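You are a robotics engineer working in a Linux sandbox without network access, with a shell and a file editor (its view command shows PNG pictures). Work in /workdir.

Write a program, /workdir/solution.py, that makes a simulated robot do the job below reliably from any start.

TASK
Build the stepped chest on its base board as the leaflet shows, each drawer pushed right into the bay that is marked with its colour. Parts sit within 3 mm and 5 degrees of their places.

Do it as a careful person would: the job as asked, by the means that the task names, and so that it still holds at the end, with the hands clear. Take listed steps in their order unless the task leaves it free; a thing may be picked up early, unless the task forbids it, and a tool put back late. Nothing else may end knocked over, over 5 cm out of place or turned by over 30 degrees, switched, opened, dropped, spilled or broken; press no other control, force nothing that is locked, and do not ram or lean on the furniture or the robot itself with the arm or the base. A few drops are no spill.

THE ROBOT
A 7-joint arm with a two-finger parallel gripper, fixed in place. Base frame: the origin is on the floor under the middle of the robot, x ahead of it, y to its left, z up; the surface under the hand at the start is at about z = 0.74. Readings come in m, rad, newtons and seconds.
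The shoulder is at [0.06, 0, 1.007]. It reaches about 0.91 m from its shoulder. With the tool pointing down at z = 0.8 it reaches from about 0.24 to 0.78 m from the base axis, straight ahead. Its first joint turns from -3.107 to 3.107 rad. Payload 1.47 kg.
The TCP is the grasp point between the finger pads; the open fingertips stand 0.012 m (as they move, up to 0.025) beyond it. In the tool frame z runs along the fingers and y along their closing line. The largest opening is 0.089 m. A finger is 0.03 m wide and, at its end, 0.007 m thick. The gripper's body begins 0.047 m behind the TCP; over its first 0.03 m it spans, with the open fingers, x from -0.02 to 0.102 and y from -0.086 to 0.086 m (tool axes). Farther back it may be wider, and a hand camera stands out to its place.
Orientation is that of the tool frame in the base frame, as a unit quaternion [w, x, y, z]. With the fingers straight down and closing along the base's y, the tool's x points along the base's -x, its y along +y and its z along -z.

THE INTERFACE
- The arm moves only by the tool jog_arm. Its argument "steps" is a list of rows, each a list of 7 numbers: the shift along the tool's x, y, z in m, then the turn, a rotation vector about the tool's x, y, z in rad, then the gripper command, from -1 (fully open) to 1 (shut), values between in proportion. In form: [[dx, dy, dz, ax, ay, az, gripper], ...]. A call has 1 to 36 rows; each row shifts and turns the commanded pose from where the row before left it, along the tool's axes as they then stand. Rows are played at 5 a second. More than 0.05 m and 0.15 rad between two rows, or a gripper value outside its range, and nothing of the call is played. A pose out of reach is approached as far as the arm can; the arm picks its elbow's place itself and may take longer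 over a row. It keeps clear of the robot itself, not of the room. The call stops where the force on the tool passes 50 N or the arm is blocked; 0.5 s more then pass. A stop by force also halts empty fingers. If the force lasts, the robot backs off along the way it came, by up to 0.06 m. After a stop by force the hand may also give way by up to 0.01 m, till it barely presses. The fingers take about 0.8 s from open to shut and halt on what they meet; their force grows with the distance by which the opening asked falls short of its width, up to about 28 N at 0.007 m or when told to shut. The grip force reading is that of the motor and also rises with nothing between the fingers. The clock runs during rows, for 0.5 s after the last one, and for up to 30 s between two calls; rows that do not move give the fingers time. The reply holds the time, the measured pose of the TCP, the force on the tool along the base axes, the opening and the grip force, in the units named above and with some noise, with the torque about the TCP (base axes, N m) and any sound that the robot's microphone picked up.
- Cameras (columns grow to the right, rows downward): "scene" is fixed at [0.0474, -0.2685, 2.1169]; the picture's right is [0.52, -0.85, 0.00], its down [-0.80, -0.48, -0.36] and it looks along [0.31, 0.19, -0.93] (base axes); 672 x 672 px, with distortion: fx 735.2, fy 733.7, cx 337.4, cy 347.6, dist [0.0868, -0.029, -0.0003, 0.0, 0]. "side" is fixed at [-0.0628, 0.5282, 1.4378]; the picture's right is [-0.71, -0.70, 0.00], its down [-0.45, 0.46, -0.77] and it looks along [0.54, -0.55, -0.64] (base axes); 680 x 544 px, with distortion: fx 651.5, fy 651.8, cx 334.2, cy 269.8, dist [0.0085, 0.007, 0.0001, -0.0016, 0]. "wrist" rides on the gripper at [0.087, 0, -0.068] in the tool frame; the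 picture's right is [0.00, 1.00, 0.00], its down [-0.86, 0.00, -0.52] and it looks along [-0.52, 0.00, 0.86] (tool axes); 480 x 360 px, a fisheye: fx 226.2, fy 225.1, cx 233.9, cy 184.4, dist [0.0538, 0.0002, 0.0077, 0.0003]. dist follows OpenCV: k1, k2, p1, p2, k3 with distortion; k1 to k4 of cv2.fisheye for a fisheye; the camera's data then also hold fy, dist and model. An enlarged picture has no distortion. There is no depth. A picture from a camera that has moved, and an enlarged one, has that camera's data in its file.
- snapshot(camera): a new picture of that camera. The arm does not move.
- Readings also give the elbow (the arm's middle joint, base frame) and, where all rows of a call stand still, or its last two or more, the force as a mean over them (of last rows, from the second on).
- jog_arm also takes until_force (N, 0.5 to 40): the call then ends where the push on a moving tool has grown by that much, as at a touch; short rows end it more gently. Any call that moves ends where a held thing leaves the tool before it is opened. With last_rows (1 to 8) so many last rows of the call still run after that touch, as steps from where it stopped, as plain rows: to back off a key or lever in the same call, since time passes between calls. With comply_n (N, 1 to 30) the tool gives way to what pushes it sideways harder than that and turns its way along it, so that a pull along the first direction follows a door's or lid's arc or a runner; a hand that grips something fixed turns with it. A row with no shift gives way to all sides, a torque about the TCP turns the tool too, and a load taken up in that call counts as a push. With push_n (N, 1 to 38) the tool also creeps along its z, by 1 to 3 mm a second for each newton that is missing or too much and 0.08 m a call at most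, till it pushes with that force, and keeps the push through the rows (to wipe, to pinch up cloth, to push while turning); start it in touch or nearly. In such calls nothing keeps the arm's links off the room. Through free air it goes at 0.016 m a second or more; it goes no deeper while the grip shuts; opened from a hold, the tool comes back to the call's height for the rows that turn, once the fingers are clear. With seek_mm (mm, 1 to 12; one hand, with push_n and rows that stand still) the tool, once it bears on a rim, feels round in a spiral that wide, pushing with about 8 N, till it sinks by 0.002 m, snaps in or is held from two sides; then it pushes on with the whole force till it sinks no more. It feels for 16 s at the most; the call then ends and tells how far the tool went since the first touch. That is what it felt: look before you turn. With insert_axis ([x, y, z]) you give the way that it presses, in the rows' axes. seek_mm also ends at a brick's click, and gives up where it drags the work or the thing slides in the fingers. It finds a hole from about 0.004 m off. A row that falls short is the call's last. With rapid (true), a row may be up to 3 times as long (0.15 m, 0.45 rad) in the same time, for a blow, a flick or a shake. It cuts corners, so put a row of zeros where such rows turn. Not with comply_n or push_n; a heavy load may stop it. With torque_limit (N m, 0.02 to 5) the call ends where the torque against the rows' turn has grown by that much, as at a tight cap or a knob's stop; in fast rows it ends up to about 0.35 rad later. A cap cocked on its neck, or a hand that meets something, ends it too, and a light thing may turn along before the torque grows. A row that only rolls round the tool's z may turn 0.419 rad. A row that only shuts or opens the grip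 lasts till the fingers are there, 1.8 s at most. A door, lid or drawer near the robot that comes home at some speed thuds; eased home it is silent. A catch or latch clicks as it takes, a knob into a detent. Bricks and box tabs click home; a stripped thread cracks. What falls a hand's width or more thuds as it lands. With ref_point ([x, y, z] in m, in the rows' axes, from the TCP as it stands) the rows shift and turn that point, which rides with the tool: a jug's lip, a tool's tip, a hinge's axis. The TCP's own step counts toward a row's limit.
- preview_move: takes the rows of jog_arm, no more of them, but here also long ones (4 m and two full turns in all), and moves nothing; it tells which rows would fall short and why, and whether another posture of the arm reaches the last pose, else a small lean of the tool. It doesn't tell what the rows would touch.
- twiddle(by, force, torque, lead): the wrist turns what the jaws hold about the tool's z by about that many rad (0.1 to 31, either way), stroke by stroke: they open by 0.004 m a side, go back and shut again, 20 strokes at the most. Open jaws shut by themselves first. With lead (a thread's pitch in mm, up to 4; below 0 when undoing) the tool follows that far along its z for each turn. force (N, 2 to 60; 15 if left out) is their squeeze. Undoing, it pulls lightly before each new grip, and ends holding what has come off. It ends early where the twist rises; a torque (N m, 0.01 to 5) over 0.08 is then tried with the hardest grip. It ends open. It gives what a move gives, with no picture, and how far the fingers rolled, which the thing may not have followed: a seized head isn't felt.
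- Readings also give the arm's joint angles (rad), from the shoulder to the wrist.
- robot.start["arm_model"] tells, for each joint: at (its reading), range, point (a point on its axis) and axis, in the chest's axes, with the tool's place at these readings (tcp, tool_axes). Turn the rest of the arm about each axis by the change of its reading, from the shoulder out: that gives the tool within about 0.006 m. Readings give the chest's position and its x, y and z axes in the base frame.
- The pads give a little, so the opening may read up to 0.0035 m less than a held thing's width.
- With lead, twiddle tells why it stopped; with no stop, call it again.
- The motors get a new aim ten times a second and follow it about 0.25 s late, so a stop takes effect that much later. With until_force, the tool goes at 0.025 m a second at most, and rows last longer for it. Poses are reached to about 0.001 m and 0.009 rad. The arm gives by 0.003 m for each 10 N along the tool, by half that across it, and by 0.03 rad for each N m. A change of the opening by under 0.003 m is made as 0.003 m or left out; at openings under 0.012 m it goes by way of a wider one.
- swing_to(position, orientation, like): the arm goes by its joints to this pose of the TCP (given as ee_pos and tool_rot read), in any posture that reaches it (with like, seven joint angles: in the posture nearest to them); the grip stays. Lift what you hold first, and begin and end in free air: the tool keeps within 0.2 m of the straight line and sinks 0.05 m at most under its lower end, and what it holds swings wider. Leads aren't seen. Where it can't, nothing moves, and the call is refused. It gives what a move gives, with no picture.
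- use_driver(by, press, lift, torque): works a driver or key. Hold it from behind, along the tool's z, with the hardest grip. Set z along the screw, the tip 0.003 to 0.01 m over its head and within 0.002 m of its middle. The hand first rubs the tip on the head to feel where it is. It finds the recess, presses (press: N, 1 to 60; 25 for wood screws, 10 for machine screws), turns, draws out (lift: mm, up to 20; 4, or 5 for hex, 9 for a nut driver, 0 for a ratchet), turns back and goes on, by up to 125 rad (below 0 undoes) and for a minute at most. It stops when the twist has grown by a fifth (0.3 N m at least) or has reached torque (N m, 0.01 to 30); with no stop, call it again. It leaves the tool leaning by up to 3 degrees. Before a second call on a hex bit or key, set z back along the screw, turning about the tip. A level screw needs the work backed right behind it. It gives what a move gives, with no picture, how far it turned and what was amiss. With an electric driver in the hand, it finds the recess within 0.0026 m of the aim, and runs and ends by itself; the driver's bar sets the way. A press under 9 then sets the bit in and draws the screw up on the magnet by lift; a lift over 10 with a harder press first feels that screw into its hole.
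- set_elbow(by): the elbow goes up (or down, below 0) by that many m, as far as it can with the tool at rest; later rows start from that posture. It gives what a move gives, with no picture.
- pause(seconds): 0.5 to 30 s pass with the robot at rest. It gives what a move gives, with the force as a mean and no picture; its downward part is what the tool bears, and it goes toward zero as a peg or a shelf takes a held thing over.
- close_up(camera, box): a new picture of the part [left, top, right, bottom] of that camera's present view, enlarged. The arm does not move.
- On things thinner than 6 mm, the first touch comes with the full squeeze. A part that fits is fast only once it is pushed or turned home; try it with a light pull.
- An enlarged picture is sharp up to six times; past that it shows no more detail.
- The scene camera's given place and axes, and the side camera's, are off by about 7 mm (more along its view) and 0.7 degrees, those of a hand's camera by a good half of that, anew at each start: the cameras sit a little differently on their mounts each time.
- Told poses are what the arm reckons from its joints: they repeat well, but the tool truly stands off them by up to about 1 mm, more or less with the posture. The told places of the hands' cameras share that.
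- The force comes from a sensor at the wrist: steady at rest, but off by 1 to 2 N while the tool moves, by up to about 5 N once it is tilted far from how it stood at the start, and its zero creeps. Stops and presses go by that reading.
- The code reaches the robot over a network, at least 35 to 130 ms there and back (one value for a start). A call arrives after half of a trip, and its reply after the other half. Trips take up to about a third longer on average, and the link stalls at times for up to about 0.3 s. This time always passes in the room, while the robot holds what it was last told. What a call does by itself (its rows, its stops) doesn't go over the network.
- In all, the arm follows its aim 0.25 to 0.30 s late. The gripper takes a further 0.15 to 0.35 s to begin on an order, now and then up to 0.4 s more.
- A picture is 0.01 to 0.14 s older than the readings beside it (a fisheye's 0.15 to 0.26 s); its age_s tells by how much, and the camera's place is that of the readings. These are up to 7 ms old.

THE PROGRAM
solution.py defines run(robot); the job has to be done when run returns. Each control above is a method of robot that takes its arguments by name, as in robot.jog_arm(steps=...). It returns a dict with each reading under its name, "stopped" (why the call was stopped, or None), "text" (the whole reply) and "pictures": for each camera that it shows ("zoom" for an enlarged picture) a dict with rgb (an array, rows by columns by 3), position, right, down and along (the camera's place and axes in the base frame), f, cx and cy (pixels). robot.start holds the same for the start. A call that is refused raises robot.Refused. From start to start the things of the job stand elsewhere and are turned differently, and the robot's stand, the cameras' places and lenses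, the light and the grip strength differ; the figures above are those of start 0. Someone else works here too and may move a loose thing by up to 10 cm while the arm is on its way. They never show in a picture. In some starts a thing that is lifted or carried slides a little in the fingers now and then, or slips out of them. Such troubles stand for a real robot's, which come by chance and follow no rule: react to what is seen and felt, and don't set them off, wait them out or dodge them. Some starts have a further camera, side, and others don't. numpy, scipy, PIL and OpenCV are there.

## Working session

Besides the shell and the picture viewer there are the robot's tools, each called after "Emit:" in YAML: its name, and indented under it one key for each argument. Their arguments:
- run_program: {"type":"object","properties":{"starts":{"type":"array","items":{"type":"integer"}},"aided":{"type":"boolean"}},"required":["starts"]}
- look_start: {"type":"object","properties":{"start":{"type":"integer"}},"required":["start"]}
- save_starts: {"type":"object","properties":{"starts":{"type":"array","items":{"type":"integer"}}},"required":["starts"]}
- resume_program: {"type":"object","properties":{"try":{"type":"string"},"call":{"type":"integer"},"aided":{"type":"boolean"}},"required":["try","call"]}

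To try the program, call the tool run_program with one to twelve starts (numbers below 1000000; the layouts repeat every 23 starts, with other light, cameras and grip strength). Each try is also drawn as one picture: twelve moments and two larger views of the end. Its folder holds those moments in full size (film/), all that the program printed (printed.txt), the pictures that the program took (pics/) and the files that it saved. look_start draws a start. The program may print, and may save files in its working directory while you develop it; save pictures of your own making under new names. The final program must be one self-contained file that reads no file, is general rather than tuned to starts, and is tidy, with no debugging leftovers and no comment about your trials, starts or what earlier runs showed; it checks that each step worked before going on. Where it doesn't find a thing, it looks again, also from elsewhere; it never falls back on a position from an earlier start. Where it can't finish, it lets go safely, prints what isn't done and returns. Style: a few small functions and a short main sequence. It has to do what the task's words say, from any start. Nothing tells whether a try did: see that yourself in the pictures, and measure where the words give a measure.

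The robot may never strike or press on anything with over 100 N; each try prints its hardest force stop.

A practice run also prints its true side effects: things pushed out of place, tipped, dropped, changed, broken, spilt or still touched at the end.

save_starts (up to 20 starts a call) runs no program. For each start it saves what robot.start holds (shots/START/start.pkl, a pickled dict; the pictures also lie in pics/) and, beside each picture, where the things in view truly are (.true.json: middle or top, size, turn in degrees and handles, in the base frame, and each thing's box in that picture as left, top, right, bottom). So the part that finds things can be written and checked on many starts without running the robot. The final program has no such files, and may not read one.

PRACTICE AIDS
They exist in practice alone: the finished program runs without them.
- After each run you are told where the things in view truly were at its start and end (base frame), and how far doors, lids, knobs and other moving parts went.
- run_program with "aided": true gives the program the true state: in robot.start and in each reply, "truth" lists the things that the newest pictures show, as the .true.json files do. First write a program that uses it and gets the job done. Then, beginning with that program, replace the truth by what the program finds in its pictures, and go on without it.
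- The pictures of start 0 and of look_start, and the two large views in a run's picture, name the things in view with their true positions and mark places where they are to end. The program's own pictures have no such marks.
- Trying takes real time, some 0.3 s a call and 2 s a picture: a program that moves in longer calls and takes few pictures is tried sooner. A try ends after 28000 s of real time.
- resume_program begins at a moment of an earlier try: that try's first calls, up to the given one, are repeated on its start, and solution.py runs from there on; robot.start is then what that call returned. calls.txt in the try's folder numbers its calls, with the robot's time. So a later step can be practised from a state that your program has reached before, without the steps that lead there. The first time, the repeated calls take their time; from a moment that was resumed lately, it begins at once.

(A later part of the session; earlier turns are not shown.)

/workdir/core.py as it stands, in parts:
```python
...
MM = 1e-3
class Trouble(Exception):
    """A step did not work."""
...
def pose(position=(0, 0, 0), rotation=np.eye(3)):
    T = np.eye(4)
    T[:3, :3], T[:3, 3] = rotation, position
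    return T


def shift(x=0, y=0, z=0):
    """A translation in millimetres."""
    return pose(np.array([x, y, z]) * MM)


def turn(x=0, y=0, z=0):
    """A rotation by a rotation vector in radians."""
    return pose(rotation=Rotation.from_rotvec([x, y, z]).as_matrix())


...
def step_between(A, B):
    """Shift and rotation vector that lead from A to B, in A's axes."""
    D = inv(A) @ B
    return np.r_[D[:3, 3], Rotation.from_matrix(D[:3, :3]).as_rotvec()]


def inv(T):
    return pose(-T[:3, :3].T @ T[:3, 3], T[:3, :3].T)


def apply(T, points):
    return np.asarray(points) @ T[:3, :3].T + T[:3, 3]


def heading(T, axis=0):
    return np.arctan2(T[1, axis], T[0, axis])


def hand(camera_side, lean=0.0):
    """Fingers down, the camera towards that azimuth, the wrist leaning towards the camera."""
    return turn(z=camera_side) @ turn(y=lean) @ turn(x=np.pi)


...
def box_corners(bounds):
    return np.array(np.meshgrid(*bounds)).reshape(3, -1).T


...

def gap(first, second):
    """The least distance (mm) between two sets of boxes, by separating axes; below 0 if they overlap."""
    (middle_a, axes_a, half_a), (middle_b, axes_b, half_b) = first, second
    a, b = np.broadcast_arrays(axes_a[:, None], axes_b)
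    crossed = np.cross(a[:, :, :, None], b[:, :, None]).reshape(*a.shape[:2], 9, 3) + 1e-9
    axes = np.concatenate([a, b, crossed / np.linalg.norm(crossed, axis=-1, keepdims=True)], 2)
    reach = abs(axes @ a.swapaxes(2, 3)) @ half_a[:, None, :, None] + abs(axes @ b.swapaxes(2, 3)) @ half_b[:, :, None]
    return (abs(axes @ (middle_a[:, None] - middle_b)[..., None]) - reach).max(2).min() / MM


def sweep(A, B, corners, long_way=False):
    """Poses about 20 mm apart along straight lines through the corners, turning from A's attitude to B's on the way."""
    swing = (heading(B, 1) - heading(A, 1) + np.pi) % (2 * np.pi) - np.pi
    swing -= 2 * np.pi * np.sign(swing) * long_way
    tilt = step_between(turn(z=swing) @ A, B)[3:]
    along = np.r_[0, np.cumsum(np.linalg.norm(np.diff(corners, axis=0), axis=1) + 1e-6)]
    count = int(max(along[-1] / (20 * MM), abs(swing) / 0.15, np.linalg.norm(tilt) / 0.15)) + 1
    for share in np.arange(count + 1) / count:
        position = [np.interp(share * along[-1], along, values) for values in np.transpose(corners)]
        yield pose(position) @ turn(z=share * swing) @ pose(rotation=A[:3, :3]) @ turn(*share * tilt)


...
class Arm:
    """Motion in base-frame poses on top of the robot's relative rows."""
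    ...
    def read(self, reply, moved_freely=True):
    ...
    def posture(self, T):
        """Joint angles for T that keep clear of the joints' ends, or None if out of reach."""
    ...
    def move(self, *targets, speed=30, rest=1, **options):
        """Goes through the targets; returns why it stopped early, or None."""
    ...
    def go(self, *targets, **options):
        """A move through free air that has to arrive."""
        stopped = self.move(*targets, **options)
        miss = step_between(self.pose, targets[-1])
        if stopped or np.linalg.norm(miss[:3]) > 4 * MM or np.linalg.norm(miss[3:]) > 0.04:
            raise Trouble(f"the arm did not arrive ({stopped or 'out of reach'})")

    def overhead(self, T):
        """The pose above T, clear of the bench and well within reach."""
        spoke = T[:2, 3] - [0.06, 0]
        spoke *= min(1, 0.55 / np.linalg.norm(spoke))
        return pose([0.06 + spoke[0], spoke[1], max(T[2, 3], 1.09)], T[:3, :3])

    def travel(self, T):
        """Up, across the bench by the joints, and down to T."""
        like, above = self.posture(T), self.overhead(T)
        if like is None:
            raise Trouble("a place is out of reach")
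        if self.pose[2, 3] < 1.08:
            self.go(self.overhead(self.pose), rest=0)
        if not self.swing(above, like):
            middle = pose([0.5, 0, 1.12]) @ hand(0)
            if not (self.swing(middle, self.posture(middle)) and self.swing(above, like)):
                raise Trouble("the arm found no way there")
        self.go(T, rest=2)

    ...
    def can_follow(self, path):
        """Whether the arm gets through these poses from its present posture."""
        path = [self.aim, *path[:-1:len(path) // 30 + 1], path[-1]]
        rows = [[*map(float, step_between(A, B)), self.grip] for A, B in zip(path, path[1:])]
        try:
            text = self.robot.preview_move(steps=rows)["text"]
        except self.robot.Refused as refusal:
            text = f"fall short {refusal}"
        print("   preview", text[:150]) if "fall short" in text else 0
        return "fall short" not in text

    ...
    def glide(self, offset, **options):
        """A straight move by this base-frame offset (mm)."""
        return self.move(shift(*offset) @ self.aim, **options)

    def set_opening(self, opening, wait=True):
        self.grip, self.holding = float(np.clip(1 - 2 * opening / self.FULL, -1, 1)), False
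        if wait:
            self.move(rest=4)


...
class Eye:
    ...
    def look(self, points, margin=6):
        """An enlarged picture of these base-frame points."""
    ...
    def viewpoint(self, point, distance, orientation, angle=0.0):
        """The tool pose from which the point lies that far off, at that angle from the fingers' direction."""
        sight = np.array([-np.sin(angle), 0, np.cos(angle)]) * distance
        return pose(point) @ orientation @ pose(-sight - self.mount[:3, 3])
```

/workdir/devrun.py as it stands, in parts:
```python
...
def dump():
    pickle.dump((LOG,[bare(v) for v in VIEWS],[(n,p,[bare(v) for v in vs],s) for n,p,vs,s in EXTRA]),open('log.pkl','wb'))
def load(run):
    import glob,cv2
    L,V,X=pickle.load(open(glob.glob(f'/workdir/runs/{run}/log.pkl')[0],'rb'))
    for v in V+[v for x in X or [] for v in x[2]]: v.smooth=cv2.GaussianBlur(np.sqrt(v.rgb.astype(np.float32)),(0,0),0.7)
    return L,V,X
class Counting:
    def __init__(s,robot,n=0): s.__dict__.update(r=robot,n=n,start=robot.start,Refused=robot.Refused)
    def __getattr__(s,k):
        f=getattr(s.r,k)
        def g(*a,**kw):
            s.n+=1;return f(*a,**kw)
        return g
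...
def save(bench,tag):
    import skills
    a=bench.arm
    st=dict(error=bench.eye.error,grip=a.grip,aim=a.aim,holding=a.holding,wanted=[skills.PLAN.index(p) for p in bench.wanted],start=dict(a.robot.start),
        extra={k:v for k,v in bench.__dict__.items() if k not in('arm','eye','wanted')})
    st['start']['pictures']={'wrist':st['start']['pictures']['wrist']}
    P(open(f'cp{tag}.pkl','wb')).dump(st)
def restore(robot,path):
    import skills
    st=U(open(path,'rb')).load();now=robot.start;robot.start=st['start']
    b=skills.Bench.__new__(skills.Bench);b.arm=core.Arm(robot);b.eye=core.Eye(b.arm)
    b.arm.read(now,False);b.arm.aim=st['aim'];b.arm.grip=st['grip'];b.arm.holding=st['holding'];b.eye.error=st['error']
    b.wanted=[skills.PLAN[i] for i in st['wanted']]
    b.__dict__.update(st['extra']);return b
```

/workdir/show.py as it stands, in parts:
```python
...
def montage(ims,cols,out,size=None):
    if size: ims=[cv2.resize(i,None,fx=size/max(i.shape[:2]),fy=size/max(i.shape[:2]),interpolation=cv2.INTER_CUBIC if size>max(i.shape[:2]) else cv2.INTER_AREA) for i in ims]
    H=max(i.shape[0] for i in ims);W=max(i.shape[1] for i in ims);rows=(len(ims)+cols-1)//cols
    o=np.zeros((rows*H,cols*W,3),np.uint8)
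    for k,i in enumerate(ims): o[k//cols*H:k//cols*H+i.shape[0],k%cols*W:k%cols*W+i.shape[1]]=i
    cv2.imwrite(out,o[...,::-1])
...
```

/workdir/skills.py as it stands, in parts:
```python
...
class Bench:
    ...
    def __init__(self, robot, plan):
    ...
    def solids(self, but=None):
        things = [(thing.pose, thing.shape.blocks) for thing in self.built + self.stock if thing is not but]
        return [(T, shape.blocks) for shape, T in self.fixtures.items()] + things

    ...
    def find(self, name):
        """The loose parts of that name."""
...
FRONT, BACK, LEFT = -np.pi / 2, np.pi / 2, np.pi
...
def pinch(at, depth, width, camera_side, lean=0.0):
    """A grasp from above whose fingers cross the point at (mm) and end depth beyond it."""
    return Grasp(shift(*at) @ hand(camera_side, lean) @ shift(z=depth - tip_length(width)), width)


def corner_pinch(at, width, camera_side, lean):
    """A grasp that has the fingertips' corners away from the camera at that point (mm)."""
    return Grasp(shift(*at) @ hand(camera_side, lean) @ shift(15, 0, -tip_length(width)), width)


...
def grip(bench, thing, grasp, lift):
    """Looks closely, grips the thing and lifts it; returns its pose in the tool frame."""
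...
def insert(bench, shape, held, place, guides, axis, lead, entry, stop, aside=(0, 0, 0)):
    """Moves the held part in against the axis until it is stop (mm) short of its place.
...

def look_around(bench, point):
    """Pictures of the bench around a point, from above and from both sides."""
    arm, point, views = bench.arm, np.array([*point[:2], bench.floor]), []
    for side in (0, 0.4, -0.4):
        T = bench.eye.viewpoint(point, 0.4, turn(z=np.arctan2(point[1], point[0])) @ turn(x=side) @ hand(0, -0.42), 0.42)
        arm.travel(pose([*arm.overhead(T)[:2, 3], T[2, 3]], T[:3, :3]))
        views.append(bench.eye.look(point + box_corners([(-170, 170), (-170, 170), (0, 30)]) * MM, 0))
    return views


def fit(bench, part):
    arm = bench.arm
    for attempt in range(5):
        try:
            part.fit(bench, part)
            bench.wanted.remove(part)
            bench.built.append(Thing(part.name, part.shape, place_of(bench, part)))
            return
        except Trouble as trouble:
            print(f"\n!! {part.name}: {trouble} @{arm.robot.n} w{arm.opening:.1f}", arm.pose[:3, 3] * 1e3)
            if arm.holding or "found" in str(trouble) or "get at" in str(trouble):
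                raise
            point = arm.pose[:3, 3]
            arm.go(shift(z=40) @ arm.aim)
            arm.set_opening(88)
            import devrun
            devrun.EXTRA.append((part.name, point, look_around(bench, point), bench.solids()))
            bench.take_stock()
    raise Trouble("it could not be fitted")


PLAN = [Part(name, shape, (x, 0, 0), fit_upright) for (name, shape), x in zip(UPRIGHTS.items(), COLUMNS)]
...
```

Emit:
run_program:
  starts: [2,3,4]

```text
start 2: the program ran to its end; ended at 693 s after 405 calls; force stops 0; side effects: chest back is still touched; picture: runs/018_start2/film.png
truly, at the start (base frame, m): tall end upright middle [0.667, 0.249, 0.819], turned -71.0 degrees; tall inner upright middle [0.701, 0.153, 0.819], turned -71.0 degrees; medium upright middle [0.651, 0.294, 0.797], turned -71.0 degrees; short upright middle [0.683, 0.202, 0.775], turned -71.0 degrees; tall back panel middle [0.621, -0.237, 0.807], turned -85.0 degrees; medium back panel middle [0.615, -0.168, 0.787], turned -85.0 degrees; short back panel middle [0.628, -0.307, 0.775], turned -85.0 degrees; wide top board middle [0.323, 0.389, 0.764], turned -90.0 degrees; narrow top board middle [0.323, 0.285, 0.764], turned -90.0 degrees; narrow top board middle [0.324, 0.192, 0.764], turned -90.0 degrees; crest strip middle [0.634, -0.377, 0.77], turned -85.0 degrees; blue chest drawer middle [0.498, -0.231, 0.758], turned -109.0 degrees; shelf board middle [0.438, 0.476, 0.763], turned -65.0 degrees; blue chest drawer middle [0.355, -0.119, 0.758], turned -124.0 degrees; shelf board middle [0.474, 0.399, 0.763], turned -65.0 degrees; blue chest drawer middle [0.363, -0.325, 0.758], turned 57.0 degrees
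truly, at the end (base frame, m): tall end upright middle [0.514, 0.156, 0.819], turned -90.0 degrees; tall inner upright middle [0.515, 0.097, 0.819], turned -90.0 degrees; medium upright middle [0.515, 0.04, 0.797], turned -90.0 degrees; short upright middle [0.515, -0.015, 0.775], turned -90.0 degrees; tall back panel middle [0.601, 0.002, 0.75], turned -176.0 degrees; medium back panel middle [0.597, 0.066, 1.003], turned -90.0 degrees; short back panel middle [0.628, -0.307, 0.775], turned -85.0 degrees; wide top board middle [0.323, 0.389, 0.764], turned -90.0 degrees; narrow top board middle [0.323, 0.285, 0.764], turned -90.0 degrees; narrow top board middle [0.324, 0.192, 0.764], turned -90.0 degrees; crest strip middle [0.634, -0.377, 0.77], turned -85.0 degrees; blue chest drawer middle [0.498, -0.231, 0.758], turned -109.0 degrees; shelf board middle [0.438, 0.476, 0.763], turned -65.0 degrees; blue chest drawer middle [0.355, -0.119, 0.758], turned -124.0 degrees; shelf board middle [0.474, 0.399, 0.763], turned -65.0 degrees; blue chest drawer middle [0.363, -0.325, 0.758], turned 57.0 degrees
rt by 0.019 m and 0.157 rad; another posture o
   preview would fall short: row 17, 18, 19, 20, 21, 22, 23 (row 17: joint 7 at its end (1 is at the shoulder); short by 0.019 m and 0.157 rad; another posture o
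   preview would fall short: row 17, 18, 19, 20, 21, 22, 23 (row 17: joint 7 at its end (1 is at the shoulder); short by 0.018 m and 0.157 rad; another posture o
c24h158long 
!! tall back panel: it slipped out of the fingers @255 w0.0 [ 611.5  -53.  1032.1]
  rack 0.16 0.91 0.77 0.81 others 0.48
  stock 16 lacks [] spots 50
tall back 0.55 w-4.0    preview would fall short: row 17, 18, 19, 20, 21, 22, 23 (row 17: joint 7 at its end (1 is at the shoulder); short by 0.018 m and 0.157 rad; another posture o
   preview would fall short: row 17, 18, 19, 20, 21, 22, 23 (row 17: joint 7 at its end (1 is at the shoulder); short by 0.018 m and 0.157 rad; another posture o
   preview would fall short: row 17, 18, 19, 20, 21, 22, 23 (row 17: joint 7 at its end (1 is at the shoulder); short by 0.018 m and 0.157 rad; another posture o
   preview would fall short: row 17, 18, 19, 20, 21, 22, 23 (row 17: joint 7 at its end (1 is at the shoulder); short by 0.018 m and 0.157 rad; another posture o
c24h158long held 0.42 ok 0.58 0.2 cp5@314 v45
medium ba 0.94    preview would fall short: row 17, 18, 19, 20, 21, 22, 23 (row 17: joint 7 at its end (1 is at the shoulder); short by 0.014 m and 0.175 rad; another posture o
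   preview would fall short: row 16, 17, 18, 19, 20, 21, 22, 23 (row 16: joint 7 at its end (1 is at the shoulder); short by 0.004 m and 0.035 rad; another postu
   preview would fall short: row 16, 17, 18, 19, 20, 21, 22, 23 (row 16: joint 7 at its end (1 is at the shoulder); short by 0.003 m and 0.052 rad; another postu
   preview would fall short: row 17, 18, 19, 20, 21, 22, 23 (row 17: joint 7 at its end (1 is at the shoulder); short by 0.009 m and 0.105 rad; another posture o
c24h178long held 0.71 SLID 0.89 [  5.4  -0.2  -3.   -3.5 -70.7   3.3] left 30.2 [-0. -3.  2.] held 0.59 SLID 0.73 [  11.3   -0.     2.7   -1.1 -151.1    0.2] left 23.5 [ 0. -1.  0.] held 0.38 SLID 0.48 [  5.3  -0.3   0.6  -0.8 -64.   -0.5] left 21.4 [-0. -1.  1.] held 0.35 SLID 0.53 [-11.7  -0.    1.9   0.6 147.    0.5] left 4.8 held 0.32 SLID 0.40 [  10.1   -0.1   -3.9   -0.5 -148.4   -0.9] left 8.1 [-1. -2.  1.] held 0.37 SLID 0.49 [  1.1  -0.   -6.3   0.1 -12.6  -0.1] left 3.5 
!! medium back panel: it did not go in @405 w4.2 [597.3  61.8 996.5]
TROUBLE it did not go in
cpu 73

start 3: the program ran to its end; ended at 968 s after 563 calls; force stops 0; side effects: none; picture: runs/018_start3/film.png
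truly, at the start (base frame, m): tall end upright middle [0.764, 0.299, 0.819], turned -55.0 degrees; tall inner upright middle [0.823, 0.216, 0.819], turned -55.0 degrees; medium upright middle [0.736, 0.338, 0.797], turned -55.0 degrees; short upright middle [0.793, 0.258, 0.775], turned -55.0 degrees; tall back panel middle [0.673, -0.248, 0.807], turned -94.0 degrees; medium back panel middle [0.678, -0.178, 0.787], turned -94.0 degrees; short back panel middle [0.669, -0.318, 0.775], turned -94.0 degrees; wide top board middle [0.394, 0.438, 0.764], turned -91.0 degrees; narrow top board middle [0.393, 0.335, 0.764], turned -91.0 degrees; narrow top board middle [0.391, 0.242, 0.764], turned -91.0 degrees; crest strip middle [0.664, -0.388, 0.77], turned -94.0 degrees; blue chest drawer middle [0.559, -0.197, 0.758], turned -91.0 degrees; shelf board middle [0.564, 0.478, 0.763], turned -77.0 degrees; blue chest drawer middle [0.436, -0.123, 0.758], turned 84.0 degrees; shelf board middle [0.584, 0.395, 0.763], turned -77.0 degrees; blue chest drawer middle [0.399, -0.358, 0.758], turned -72.0 degrees
truly, at the end (base frame, m): tall end upright middle [0.566, 0.156, 0.819], turned -90.0 degrees; tall inner upright middle [0.566, 0.097, 0.819], turned -90.0 degrees; medium upright middle [0.566, 0.04, 0.797], turned -90.0 degrees; short upright middle [0.565, -0.016, 0.775], turned -90.0 degrees; tall back panel middle [0.603, 0.128, 0.821], turned 90.0 degrees; medium back panel middle [0.619, 0.013, 0.771], turned 90.0 degrees; short back panel middle [0.579, -0.259, 0.742], turned -93.0 degrees; wide top board middle [0.566, 0.127, 0.888], turned -90.0 degrees; narrow top board middle [0.566, 0.065, 0.844], turned -90.0 degrees; narrow top board middle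 [0.565, 0.006, 0.8], turned -91.0 degrees; crest strip middle [0.664, -0.388, 0.77], turned -94.0 degrees; blue chest drawer middle [0.555, 0.127, 0.776], turned -90.0 degrees; shelf board middle [0.561, 0.127, 0.843], turned -90.0 degrees; blue chest drawer middle [0.436, -0.123, 0.758], turned 84.0 degrees; shelf board middle [0.561, 0.127, 0.799], turned -90.0 degrees; blue chest drawer middle [0.399, -0.358, 0.758], turned -72.0 degrees
he fingers @210 w0.0 [ 658.7    4.2 1007.9]
  rack 0.19 0.60 0.88 others 0.36
  stock 15 lacks [] spots 38
medium ba 0.60 w-4.0 c23h178 held 0.27 SLID 0.40 [  12.9   -0.3   -5.3    0.3 -148.1   -0.9] ok 0.73 0.4 cp6@268 v44
short bac 0.36 
!! short back panel: it is not where it was @272 w15.8 [ 673.6 -316.4  852.7]
  rack 0.45 0.91 others 0.45
  stock 14 lacks [] spots 39
short bac 0.89    preview would fall short: row 1, 2 (row 1: the arm is stretched; short by 0.037 m and 0.0 rad; another posture of the arm reaches the last pose)
   preview would fall short: row 1, 2 (row 1: the arm is stretched; short by 0.037 m and 0.0 rad; another posture of the arm reaches the last pose)
   preview would fall short: row 1, 2 (row 1: the arm is stretched; short by 0.037 m and 0.0 rad; another posture of the arm reaches the last pose)
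   preview would fall short: row 1, 2 (row 1: the arm is stretched; short by 0.037 m and 0.0 rad; another posture of the arm reaches the last pose)
   preview would fall short: row 1, 2, 15, 16, 17, 18, 19, 20, 21, 22, 23, 24 (row 1: the arm is stretched; short by 0.037 m and 0.0 rad; another posture of the 
   preview would fall short: row 1, 2, 15, 16, 17, 18, 19, 20, 21, 22, 23, 24 (row 1: the arm is stretched; short by 0.037 m and 0.0 rad; another posture of the 
   preview would fall short: row 1, 2, 15, 16, 17, 18, 19, 20, 21, 22, 23, 24 (row 1: the arm is stretched; short by 0.037 m and 0.0 rad; another posture of the 
   preview would fall short: row 1, 2, 15, 16, 17, 18, 19, 20, 21, 22, 23, 24 (row 1: the arm is stretched; short by 0.037 m and 0.0 rad; another posture of the 
carry high 
!! short back panel: it slipped out of the fingers @323 w0.0 [ 548.6 -252.1 1090. ]
  rack 0.30 0.91 others 0.32
  stock 14 lacks [] spots 36
short bac 0.58 w-4.0 c23h234 held 0.25 SLID 0.38 [   8.7   -0.2   -2.8    0.3 -144.9   -0.5] ok 0.28 0.3 cp7@377 v54
narrow to 1.00 w0.3 c24h122 held 0.98 ok 0.70 2.0 cp8@403 v58
narrow to 1.00 w0.3 c20h166 held 0.97 ok 0.99 1.7 cp9@427 v62
wide top  1.00 c20h166 held 1.00 ok 0.98 1.0 cp10@451 v66
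shelf boa 0.95 c18h56 held 0.90 push -0.8 ok 1.00 0.1 cp11@478 v70
shelf boa 0.95 c21h100 held 0.99 push -0.9 ok 0.93 0.2 cp12@508 v74
shelf boa 0.77 c18h56 held 0.98 push -1.2 ok 1.00 0.6 cp13@532 v78
left bay  0.94 w0.5 c21h51 held 0.86 push 0.9 ok 0.90 3.2 cp14@561 v82

!! left bay drawer: the arm did not arrive (out of reach) @562 w58.7 [455.6 128.6 899.6]
TROUBLE the arm did not arrive (out of reach)
cpu 86

start 4: the program ran to its end; ended at 960 s after 567 calls; force stops 0; side effects: none; picture: runs/018_start4/film.png
truly, at the start (base frame, m): tall end upright middle [0.724, 0.332, 0.819], turned -102.0 degrees; tall inner upright middle [0.704, 0.232, 0.819], turned -102.0 degrees; medium upright middle [0.734, 0.379, 0.797], turned -102.0 degrees; short upright middle [0.714, 0.283, 0.775], turned -102.0 degrees; tall back panel middle [0.668, -0.298, 0.807], turned -90.0 degrees; medium back panel middle [0.669, -0.228, 0.787], turned -90.0 degrees; short back panel middle [0.668, -0.368, 0.775], turned -90.0 degrees; wide top board middle [0.373, 0.389, 0.764], turned -81.0 degrees; narrow top board middle [0.389, 0.287, 0.764], turned -81.0 degrees; narrow top board middle [0.403, 0.195, 0.764], turned -81.0 degrees; crest strip middle [0.668, -0.438, 0.77], turned -90.0 degrees; blue chest drawer middle [0.549, -0.27, 0.758], turned -78.0 degrees; shelf board middle [0.582, 0.393, 0.763], turned -106.0 degrees; blue chest drawer middle [0.412, -0.121, 0.758], turned -75.0 degrees; shelf board middle [0.558, 0.312, 0.763], turned -106.0 degrees; blue chest drawer middle [0.434, -0.404, 0.758], turned -73.0 degrees
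truly, at the end (base frame, m): tall end upright middle [0.566, 0.106, 0.819], turned -90.0 degrees; tall inner upright middle [0.566, 0.047, 0.819], turned -90.0 degrees; medium upright middle [0.566, -0.012, 0.797], turned -90.0 degrees; short upright middle [0.565, -0.066, 0.775], turned -90.0 degrees; tall back panel middle [0.603, 0.077, 0.821], turned 90.0 degrees; medium back panel middle [0.603, 0.02, 0.799], turned 90.0 degrees; short back panel middle [0.603, -0.038, 0.777], turned 90.0 degrees; wide top board middle [0.566, 0.078, 0.888], turned -90.0 degrees; narrow top board middle [0.566, 0.012, 0.844], turned -90.0 degrees; narrow top board middle [0.566, -0.043, 0.8], turned -90.0 degrees; crest strip middle [0.666, -0.438, 0.77], turned -90.0 degrees; blue chest drawer middle [0.555, 0.078, 0.776], turned -90.0 degrees; shelf board middle [0.561, 0.078, 0.843], turned -90.0 degrees; blue chest drawer middle [0.555, 0.078, 0.82], turned -90.0 degrees; shelf board middle [0.56, 0.078, 0.799], turned -90.0 degrees; blue chest drawer middle [0.555, 0.079, 0.864], turned -90.0 degrees
ture of the arm reaches the last pose)
   preview would fall short: row 1, 2, 3, 4, 5 (row 1: the arm is stretched; short by 0.112 m and 0.0 rad; another posture of the arm reaches the last pose)
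   preview would fall short: row 1, 2, 3, 4, 5 (row 1: the arm is stretched; short by 0.112 m and 0.0 rad; another posture of the arm reaches the last pose)
   preview would fall short: row 1, 2, 3, 4, 5, 13, 14, 15, 16, 17, 18, 19, 20, 21, 22, 23 (row 1: the arm is stretched; short by 0.112 m and 0.0 rad; another po
   preview would fall short: row 1, 2, 3, 4, 5, 13, 14, 15, 16, 17, 18, 19, 20, 21, 22, 23 (row 1: the arm is stretched; short by 0.112 m and 0.0 rad; another po
   preview would fall short: row 1, 2, 3, 4, 5, 13, 14, 15, 16, 17, 18, 19, 20, 21, 22, 23 (row 1: the arm is stretched; short by 0.112 m and 0.0 rad; another po
   preview would fall short: row 1, 2, 3, 4, 5, 13, 14, 15, 16, 17, 18, 19, 20, 21, 22, 23 (row 1: the arm is stretched; short by 0.112 m and 0.0 rad; another po
carry high held 0.81 SLID 0.93 [ 1.6 -0.1  1.   0.6 -7.1  1.1] left 2.3 ok 0.95 0.8 cp7@230 v40
narrow to 1.00 w0.3 c22h122 held 1.00 ok 1.00 1.3 cp8@257 v44
narrow to 1.00 w0.3 c21h166 held 0.99 ok 0.99 0.8 cp9@285 v48
wide top  0.96 w0.6 c21h166 held 0.99 ok 0.99 0.7 cp10@304 v52
shelf boa 0.95 c16h56 held 0.95 push 1.1 ok 0.96 0.6 cp11@330 v56
shelf boa 0.95 c20h100 held 1.00 push -0.2 ok 0.99 0.2 cp12@356 v60
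shelf boa 0.95 c15h56 held 1.00 push -0.7 ok 1.00 0.2 cp13@381 v64
left bay  0.97 w0.5 c22h50 held 0.77 SLID 0.92 [-0.1  1.8 -0.4  6.1 -1.7  2.4] push 0.3 ok 0.87 2.5 cp14@414 v68
left bay  0.82 w0.5 c13h64 held 0.87 SLID 0.99 [-0.1  0.8 -0.2 -8.8  0.1 -4.2] push 0.0 ok 0.81 2.2 cp15@440 v72
left bay  0.78 w0.5 c27h108 held 0.78 SLID 0.95 [-0.2  2.2 -0.3  1.4 -0.9  4.5] push 0.4 ok 0.63 2.5 cp16@470 v76
middle ba 0.94 w0.5 c24h50 held 0.81 
!! middle bay drawer: the arm did not arrive (stopped in row 2: the arm was blocked (arm near the robot's body); the commanded pose is now the measured one) @489 w55.1 [436.1  20.7 793. ]
  rack 0.81 others 0.29
  stock 2 lacks ['middle bay drawer', 'middle bay drawer', 'right bay drawer'] spots 103
middle ba 0.99 w0.5 c16h30 
!! middle bay drawer: it slipped out of the fingers @533 w30.0 [425.2  19.4 794.8]
  rack 0.83 others 0.24
  stock 3 lacks ['middle bay drawer', 'middle bay drawer'] spots 116
restage 
!! middle bay drawer: the hand cannot get at it @567 w88.4 [ 520.2 -411.   955.9]
TROUBLE the hand cannot get at it
cpu 75
```

```bash
cd /workdir && for k in 2 3 4; do echo == $k; sed -e 's/   preview would.*//' runs/018_start$k/printed.txt | grep -v '^\s*$' | head -22 | cut -c1-200; done; python3 - <<'E'
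import devrun
from t_surv import *
ims=[]
for r in ('018_start2','018_start3','018_start4'):
    L,V,X=devrun.load(r)
    for n,p,vs,s in X:
        im=vs[0].rgb.copy();cv2.putText(im,r[-1]+' '+n,(3,18),0,.6,(255,255,0),2);ims.append(cv2.resize(im,(400,400)))
montage(ims,4,'m0.png')
E
```

```text
== 2
  rack 0.98 0.94 0.90 0.91 others 0.90
  rack 0.84 0.82 0.74 0.88 others 0.48
  stock 20 lacks [] spots 51
tall end  0.75 c11h52 held 0.65 SLID 0.80 [-0.2  0.8 -0.6  0.4  4.3 -0.2] ok 0.83 0.9 cp1@67 v16
tall inne 0.76 
!! tall inner upright: it slipped out of the fingers @75 w0.0 [698.8 154.  925.1]
  rack 0.94 0.87 0.92 others 0.61
  rack 0.83 0.93 0.87 0.78 others 0.52
  stock 18 lacks ['wide top board'] spots 52
tall inne 0.82 
!! tall inner upright: it slipped out of the fingers @125 w4.9 [698.1 155.3 925. ]
  rack 0.94 0.87 0.88 others 0.65
  rack 0.83 0.82 0.84 0.73 others 0.50
  stock 19 lacks [] spots 51
tall inne 0.81 c12h53 held 0.85 ok 0.91 1.0 cp2@191 v30
medium up 0.84 c19h153 held 0.81 ok 0.86 1.0 cp3@213 v34
short upr 0.90 c16h172 held 0.86 ok 0.89 1.1 cp4@241 v38
tall back 0.89 
c24h158long 
!! tall back panel: it slipped out of the fingers @255 w0.0 [ 611.5  -53.  1032.1]
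  rack 0.16 0.91 0.77 0.81 others 0.48
  stock 16 lacks [] spots 50
== 3
  rack 0.48 0.44 0.45 0.53 others 0.42
  rack 0.78 0.97 0.51 0.91 others 0.60
  stock 20 lacks [] spots 35
tall end  0.28 
!! tall end upright: it is not where it was @50 w20.8 [814.3 222.1 940.3]
  rack 0.92 0.96 0.89 0.66 others 0.76
  rack 0.81 0.95 0.60 0.91 others 0.60
  stock 20 lacks [] spots 34
tall end  0.78 c15h53 held 0.80 ok 0.94 1.0 cp1@115 v21
tall inne 0.82 c17h52 held 0.82 SLID 0.93 [ -0.4  -0.3  -2.2 -23.8   2.5   0.3] ok 0.94 1.1 cp2@137 v25
medium up 0.88 c22h72 held 0.58 SLID 0.86 [-0.6  1.5 -4.5 35.2  3.4  1. ] ok 0.91 1.3 cp3@158 v29
short upr 0.84 c21h113 held 0.88 ok 0.99 0.9 cp4@180 v33
tall back 0.88 c23h158 held 0.68 SLID 0.86 [ 0.2 -0.3 -3.6  0.9  1.3 -0.4] left 2.1 ok 0.90 1.2 cp5@200 v37
medium ba 0.92 c23h178 
!! medium back panel: it slipped out of the fingers @210 w0.0 [ 658.7    4.2 1007.9]
  rack 0.19 0.60 0.88 others 0.36
  stock 15 lacks [] spots 38
medium ba 0.60 w-4.0 c23h178 held 0.27 SLID 0.40 [  12.9   -0.3   -5.3    0.3 -148.1   -0.9] ok 0.73 0.4 cp6@268 v44
short bac 0.36 
!! short back panel: it is not where it was @272 w15.8 [ 673.6 -316.4  852.7]
  rack 0.45 0.91 others 0.45
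  stock 14 lacks [] spots 39
== 4
  rack 0.96 0.96 0.88 0.90 others 0.88
  rack 0.69 0.79 0.51 0.62 others 0.62
  stock 20 lacks [] spots 26
tall end  0.96 c19h53 held 0.81 ok 0.91 0.7 cp1@69 v16
tall inne 0.87 c16h54 held 0.89 ok 0.93 0.9 cp2@95 v20
medium up 0.84 c26h94 held 0.89 ok 0.82 1.6 cp3@120 v24
short upr 0.98 c24h94 held 0.74 SLID 0.93 [ -0.5   2.1  -5.2 -30.3  -0.6  -0.9] ok 0.99 1.0 cp4@142 v28
tall back 0.81 
carry high held 0.96 ok 0.98 1.8 cp5@180 v32
medium ba 0.95 c23h178 held 0.96 ok 0.98 0.9 cp6@202 v36
short bac 0.93 
carry high held 0.81 SLID 0.93 [ 1.6 -0.1  1.   0.6 -7.1  1.1] left 2.3 ok 0.95 0.8 cp7@230 v40
narrow to 1.00 w0.3 c22h122 held 1.00 ok 1.00 1.3 cp8@257 v44
narrow to 1.00 w0.3 c21h166 held 0.99 ok 0.99 0.8 cp9@285 v48
wide top  0.96 w0.6 c21h166 held 0.99 ok 0.99 0.7 cp10@304 v52
shelf boa 0.95 c16h56 held 0.95 push 1.1 ok 0.96 0.6 cp11@330 v56
shelf boa 0.95 c20h100 held 1.00 push -0.2 ok 0.99 0.2 cp12@356 v60
shelf boa 0.95 c15h56 held 1.00 push -0.7 ok 1.00 0.2 cp13@381 v64
left bay  0.97 w0.5 c22h50 held 0.77 SLID 0.92 [-0.1  1.8 -0.4  6.1 -1.7  2.4] push 0.3 ok 0.87 2.5 cp14@414 v68
left bay  0.82 w0.5 c13h64 held 0.87 SLID 0.99 [-0.1  0.8 -0.2 -8.8  0.1 -4.2] push 0.0 ok 0.81 2.2 cp15@440 v72
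left bay  0.78 w0.5 c27h108 held 0.78 SLID 0.95 [-0.2  2.2 -0.3  1.4 -0.9  4.5] push 0.4 ok 0.63 2.5 cp16@470 v76
middle ba 0.94 w0.5 c24h50 held 0.81 
```

View /workdir/m0.png

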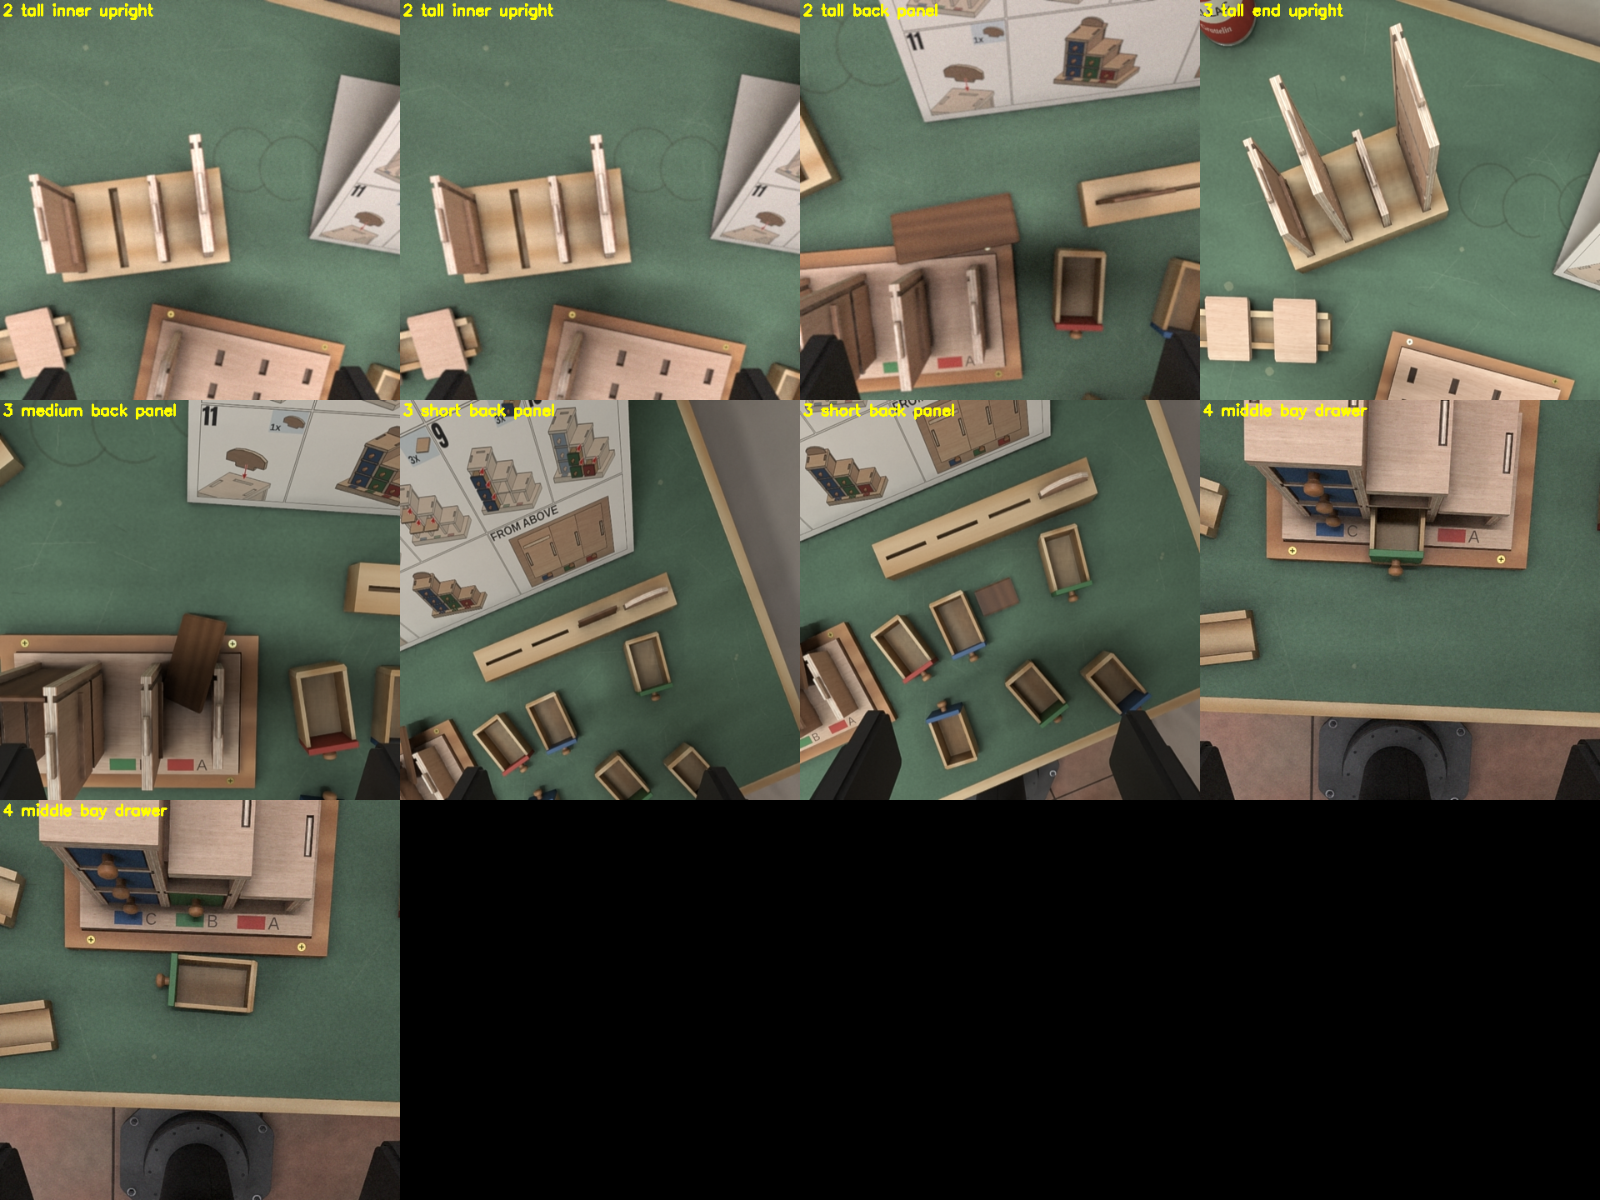

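```bash
cd /workdir
python3 - <<'E'
s=open('/workdir/devrun.py').read()
s=s.replace('''            s.n+=1;return f(*a,**kw)''','''            s.n+=1;r=f(*a,**kw)
            if 'ee_pos' in r and k!='close_up':
                who=[x.name for x in traceback.extract_stack()[-7:-1] if x.name not in('<genexpr>','move','go','g')][-3:]
                CALLS.write(f"{s.n} {k} {'/'.join(who)} p{(np.array(r['ee_pos'])*1e3).round(1)} q{' '.join(f'{x:.2f}' for x in r['joint angles'])} w{r['grip_width']*1e3:.1f} F{np.round(r['force'],1)} {r['stopped'] or ''} {r.get('sound','') or ''}\\n");CALLS.flush()
            elif k=='preview_move' and 'fall short' in r['text']: CALLS.write(f"{s.n} {r['text'][:200]}\\n")
            return r''')
s=s.replace('''    def __init__(s,robot,n=0): ''','''    def __init__(s,robot,n=0):
        global CALLS;CALLS=open('trace.txt','w');''')
open('/workdir/devrun.py','w').write(s)
s=open('/workdir/core.py').read()
s=s.replace('''        print("   preview", text[:150]) if "fall short" in text else 0
''','')
open('/workdir/core.py','w').write(s)
E
cat > solution.py <<'E'
import sys,time
sys.path.insert(0,'/workdir')
import devrun
from skills import *
np.set_printoptions(precision=2)
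def run(robot):
    robot=devrun.Counting(robot)
    arm=Arm(robot)
    print(robot.start['arm_model'])
    for x,y in ((.375,.0),(.375,.13),(.375,-.19),(.43,0)):
      for lean in (.25,.42):
        T=pose([x,y,.85])@hand(np.pi,lean)
        try:
            arm.travel(T);q=np.array(arm.reply['joint angles']);print(x,y,lean,arm.posture(T),q,np.array(arm.reply['elbow']))
            for d in ((0,0,-45),(0,0,200),(-40,0,0),(80,0,0),(0,200,0),(0,-200,0)):
                t=robot.preview_move(steps=[[*map(float,step_between(arm.aim,shift(*d)@arm.aim)),-1]])['text']
                if 'fall short' in t: print('   ',d,t[25:120])
        except Trouble as e: print(x,y,lean,e,arm.pose[:3,3],arm.reply['joint angles'])
        arm.move(pose([.5,y,1.0])@hand(np.pi,0))
E
```

```text
(no output)
```

Emit:
resume_program:
  try: "017_start1"
  call: 3

```text
start 1: the program ran to its end; ended at 91 s after 69 calls; force stops 0; side effects: none; picture: runs/019_start1/film.png
truly, at the start (base frame, m): tall end upright middle [0.748, 0.235, 0.819], turned -66.0 degrees; tall inner upright middle [0.789, 0.142, 0.819], turned -66.0 degrees; medium upright middle [0.729, 0.279, 0.797], turned -66.0 degrees; short upright middle [0.768, 0.189, 0.775], turned -66.0 degrees; tall back panel middle [0.712, -0.211, 0.807], turned -100.0 degrees; medium back panel middle [0.724, -0.142, 0.787], turned -100.0 degrees; short back panel middle [0.699, -0.28, 0.775], turned -100.0 degrees; wide top board middle [0.396, 0.358, 0.764], turned -89.0 degrees; narrow top board middle [0.398, 0.255, 0.764], turned -89.0 degrees; narrow top board middle [0.4, 0.162, 0.764], turned -89.0 degrees; crest strip middle [0.687, -0.348, 0.77], turned -100.0 degrees; blue chest drawer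 middle [0.54, -0.307, 0.758], turned -34.0 degrees; shelf board middle [0.555, 0.4, 0.763], turned -91.0 degrees; blue chest drawer middle [0.419, -0.243, 0.758], turned -92.0 degrees; shelf board middle [0.553, 0.315, 0.763], turned -91.0 degrees; blue chest drawer middle [0.403, -0.454, 0.758], turned -84.0 degrees
truly, at the end (base frame, m): tall end upright middle [0.748, 0.235, 0.819], turned -66.0 degrees; tall inner upright middle [0.789, 0.142, 0.819], turned -66.0 degrees; medium upright middle [0.729, 0.279, 0.797], turned -66.0 degrees; short upright middle [0.768, 0.189, 0.775], turned -66.0 degrees; tall back panel middle [0.712, -0.211, 0.807], turned -100.0 degrees; medium back panel middle [0.724, -0.142, 0.787], turned -100.0 degrees; short back panel middle [0.699, -0.28, 0.775], turned -100.0 degrees; wide top board middle [0.396, 0.358, 0.764], turned -89.0 degrees; narrow top board middle [0.398, 0.255, 0.764], turned -89.0 degrees; narrow top board middle [0.4, 0.162, 0.764], turned -89.0 degrees; crest strip middle [0.687, -0.348, 0.77], turned -100.0 degrees; blue chest drawer middle [0.54, -0.307, 0.758], turned -34.0 degrees; shelf board middle [0.555, 0.4, 0.763], turned -91.0 degrees; blue chest drawer middle [0.419, -0.243, 0.758], turned -92.0 degrees; shelf board middle [0.553, 0.315, 0.763], turned -91.0 degrees; blue chest drawer middle [0.403, -0.454, 0.758], turned -84.0 degrees
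{'at': [0.77667, -0.22672, -0.13038, 2.03645, -0.02985, 1.33012, -2.48378], 'range': [[-3.05433, 3.05433], [-2.02458, 2.05949], [-3.05433, 3.05433], [-0.05236, 3.15905], [-3.05433, 3.05433], [-1.65806, 3.10669], [-3.05433, 3.05433]], 'point': [[0.06, 0.0, 0.0], [0.06, 0.0, 0.0], [0.013, -0.0461, 0.2855], [0.054, -0.0155, 0.2972], [0.3335, 0.1971, 0.2907], [0.3335, 0.1971, 0.2907], [0.3936, 0.2435, 0.1937]], 'axis': [[0.0, 0.0, 1.0], [-0.7009, 0.7133, 0.0], [-0.1603, -0.1575, 0.9744], [-0.6046, 0.796, 0.0292], [0.7691, 0.593, -0.2385], [-0.6105, 0.792, 0.0002], [-0.0003, 0.0001, -1.0]], 'slides': [False, False, False, False, False, False, False], 'tcp': [0.3936, 0.2435, 0.0439], 'tool_axes': [[-1.0, 0.0011, 0.0003], [0.0011, 1.0, 0.0001], [-0.0003, 0.0001, -1.0]]}
0.375 0.0 0.25 [ 1.11 -1.22 -1.21  2.84 -1.33  1.17 -2.25] [ 0.98 -0.95 -1.12  2.86 -1.18  0.91 -2.33] [-0.03 -0.21  1.2 ]
0.375 0.0 0.42 the arm found no way there [0.5  0.   1.12] [0.044, -0.115, -0.04, 1.73, -0.005, 1.527, 0.003]
0.375 0.13 0.25 [ 1.38 -0.64 -1.03  2.78 -1.04  0.75 -1.96] [ 1.23 -0.54 -0.89  2.81 -0.91  0.65 -2.04] [ 0.06 -0.13  1.27]
0.375 0.13 0.42 [ 1.35 -0.71 -1.01  2.86 -1.35  0.74 -1.71] [ 0.96 -0.49 -0.65  2.9  -1.11  0.47 -1.84] [ 0.03 -0.1   1.29]
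0.375 -0.19 0.25 [-1.47 -0.4   0.94  2.7   0.83  0.62  1.92] [-0.91 -0.27  0.36  2.74  0.49  0.49  2.17] [0.06 0.04 1.3 ]
0.375 -0.19 0.42 [-1.57 -0.51  1.02  2.76  1.26  0.67  1.57] [-1.37 -0.4   0.83  2.77  1.13  0.55  1.65] [0.08 0.09 1.29]
0.43 0 0.25 [ 1.19 -0.76 -1.27  2.69 -1.14  0.78 -2.34] [ 0.96 -0.48 -1.06  2.73 -0.83  0.54 -2.55] [ 0.03 -0.12  1.28]
0.43 0 0.42 the arm found no way there [0.5  0.   1.12] [0.103, -0.115, -0.094, 1.728, -0.012, 1.529, 0.01]
```

```bash
cd /workdir && python3 - <<'E'
s=open('core.py').read()
a=s.index('def gap(');b=s.index('def sweep(')
s=s[:a]+'''def gap(first, second, enough=20):
    """The least distance (mm, up to enough) between two sets of boxes, by separating axes; below 0 if they overlap."""
    (middle_a, axes_a, half_a), (middle_b, axes_b, half_b) = first, second
    span = (half_a[:, None] @ abs(axes_a)) + (half_b[:, None] @ abs(axes_b))[:, 0]
    i, j = np.nonzero((abs(middle_a[:, None] - middle_b) - span < enough * MM).all(-1))
    a, b = axes_a[i], axes_b[j]
    crossed = np.cross(a[:, :, None], b[:, None]).reshape(-1, 9, 3) + 1e-9
    axes = np.concatenate([a, b, crossed / np.linalg.norm(crossed, axis=-1, keepdims=True)], 1)
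    reach = abs(axes @ a.swapaxes(1, 2)) @ half_a[i, :, None] + abs(axes @ b.swapaxes(1, 2)) @ half_b[j, :, None]
    apart = (abs(axes @ (middle_a[i] - middle_b[j])[..., None]) - reach).max(1)
    return apart.min(initial=enough * MM) / MM


'''+s[b:]
s=s.replace('''        """The pose above T, clear of the bench and well within reach."""
        spoke = T[:2, 3] - [0.06, 0]
        spoke *= min(1, 0.55 / np.linalg.norm(spoke))
        return pose([0.06 + spoke[0], spoke[1], max(T[2, 3], 1.09)], T[:3, :3])
''','''        """The pose above T, clear of the bench and well within reach; above a low pose the hand hangs straight."""
        spoke = T[:2, 3] - [0.06, 0]
        spoke *= np.clip(np.linalg.norm(spoke), 0.33, 0.55) / np.linalg.norm(spoke)
        attitude = T if T[2, 3] > 1.02 else hand(heading(T, 1) + np.pi / 2)
        return pose([0.06 + spoke[0], spoke[1], max(T[2, 3], 1.08)], attitude[:3, :3])
''')
s=s.replace('''        if self.pose[2, 3] < 1.08:
            self.go(self.overhead(self.pose), rest=0)
''','''        if self.pose[2, 3] < 1.06:
            self.move(shift(z=25) @ self.aim, self.overhead(self.pose), rest=0)
        if self.pose[2, 3] < 1.02:
            raise Trouble("the arm cannot rise")
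''')
open('core.py','w').write(s)
s=open('skills.py').read()
a=s.index('def look_around');b=s.index('def fit(bench')
s=s[:a]+'''def look_around(bench, point, extent):
    """Pictures of the bench within extent (mm) of a point, from above and from four sides."""
    arm, point, views = bench.arm, np.array([*point[:2], bench.floor + 0.02]), []
    for aside, ahead in ((0, 0), (0.45, -0.1), (0, -0.5), (-0.45, -0.1), (0, 0.35)):
        attitude = turn(z=np.arctan2(point[1], point[0])) @ turn(aside, ahead) @ hand(0, -0.3)
        T = bench.eye.viewpoint(point, 0.38, attitude, 0.3)
        arm.travel(pose([*arm.overhead(T)[:2, 3], max(T[2, 3], 1.03)], T[:3, :3]))
        views.append(bench.eye.look(point + box_corners([(-extent, extent)] * 2 + [(-20, 30)]) * MM, 0))
    return views


'''+s[b:]
s=s.replace("look_around(bench, point), bench.solids()","look_around(bench, point, 140), bench.solids()")
open('skills.py','w').write(s)
E
cat > dev_drop.py <<'E'
import sys,time
sys.path.insert(0,'/workdir')
import devrun
from skills import *
def run(robot):
    robot=devrun.Counting(robot)
    bench=devrun.restore(robot,'/workdir/runs/018_start4/cp2.pkl');arm=bench.arm
    G={2:(pinch((0,0,82),18,9,FRONT,.35),(-150,110,60)),3:(pinch((0,0,38),18,9,FRONT,.35),(20,70,170)),
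       4:(pinch((-2,0,125.5),16,4,LEFT,.18),(230,60,70)),5:(pinch((-2,0,81.5),16,4,LEFT,.18),(90,130,150)),6:(pinch((-2,0,37.5),16,4,LEFT,.18),(60,0,120)),
       19:(pinch((0,0,22.5),12,6,LEFT,.35),(280,-60,120)),7:(pinch((0,50,8),11,57.8,FRONT),(-170,-60,110)),9:(pinch((0,25,8),7.5,68.7,FRONT),(-20,-110,110)),
       10:(corner_pinch((0,-25.5,-2),52.8,FRONT,.25),(-250,60,100)),13:(corner_pinch((0,19,15),46.4,FRONT,.25),(130,-90,110)),16:(corner_pinch((0,19,15),46.4,FRONT,.25),(200,-30,130))}
    try:
        for k,(g,at) in G.items():
            part=PLAN[k];thing=bench.find(part.name)[0]
            try:
                held=grip(bench,thing,g,40)
                P=arm.aim@held;p=apply(bench.chest,(np.array(at)-[0,0,18])*MM)
                arm.travel(pose(p)@turn(z=.4)@pose(rotation=P[:3,:3])@inv(held))
                arm.set_opening(88);arm.glide((0,0,30))
                r=robot.snapshot(camera='wrist')
                vs=look_around(bench,p,140)
                devrun.EXTRA.append((part.name,p,vs,bench.solids()));devrun.save(bench,f'd{k}');print('@',robot.n)
            except Trouble as e: print(e)
    finally: devrun.dump()
E
cp dev_drop.py solution.py
```

```text
(no output)
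```

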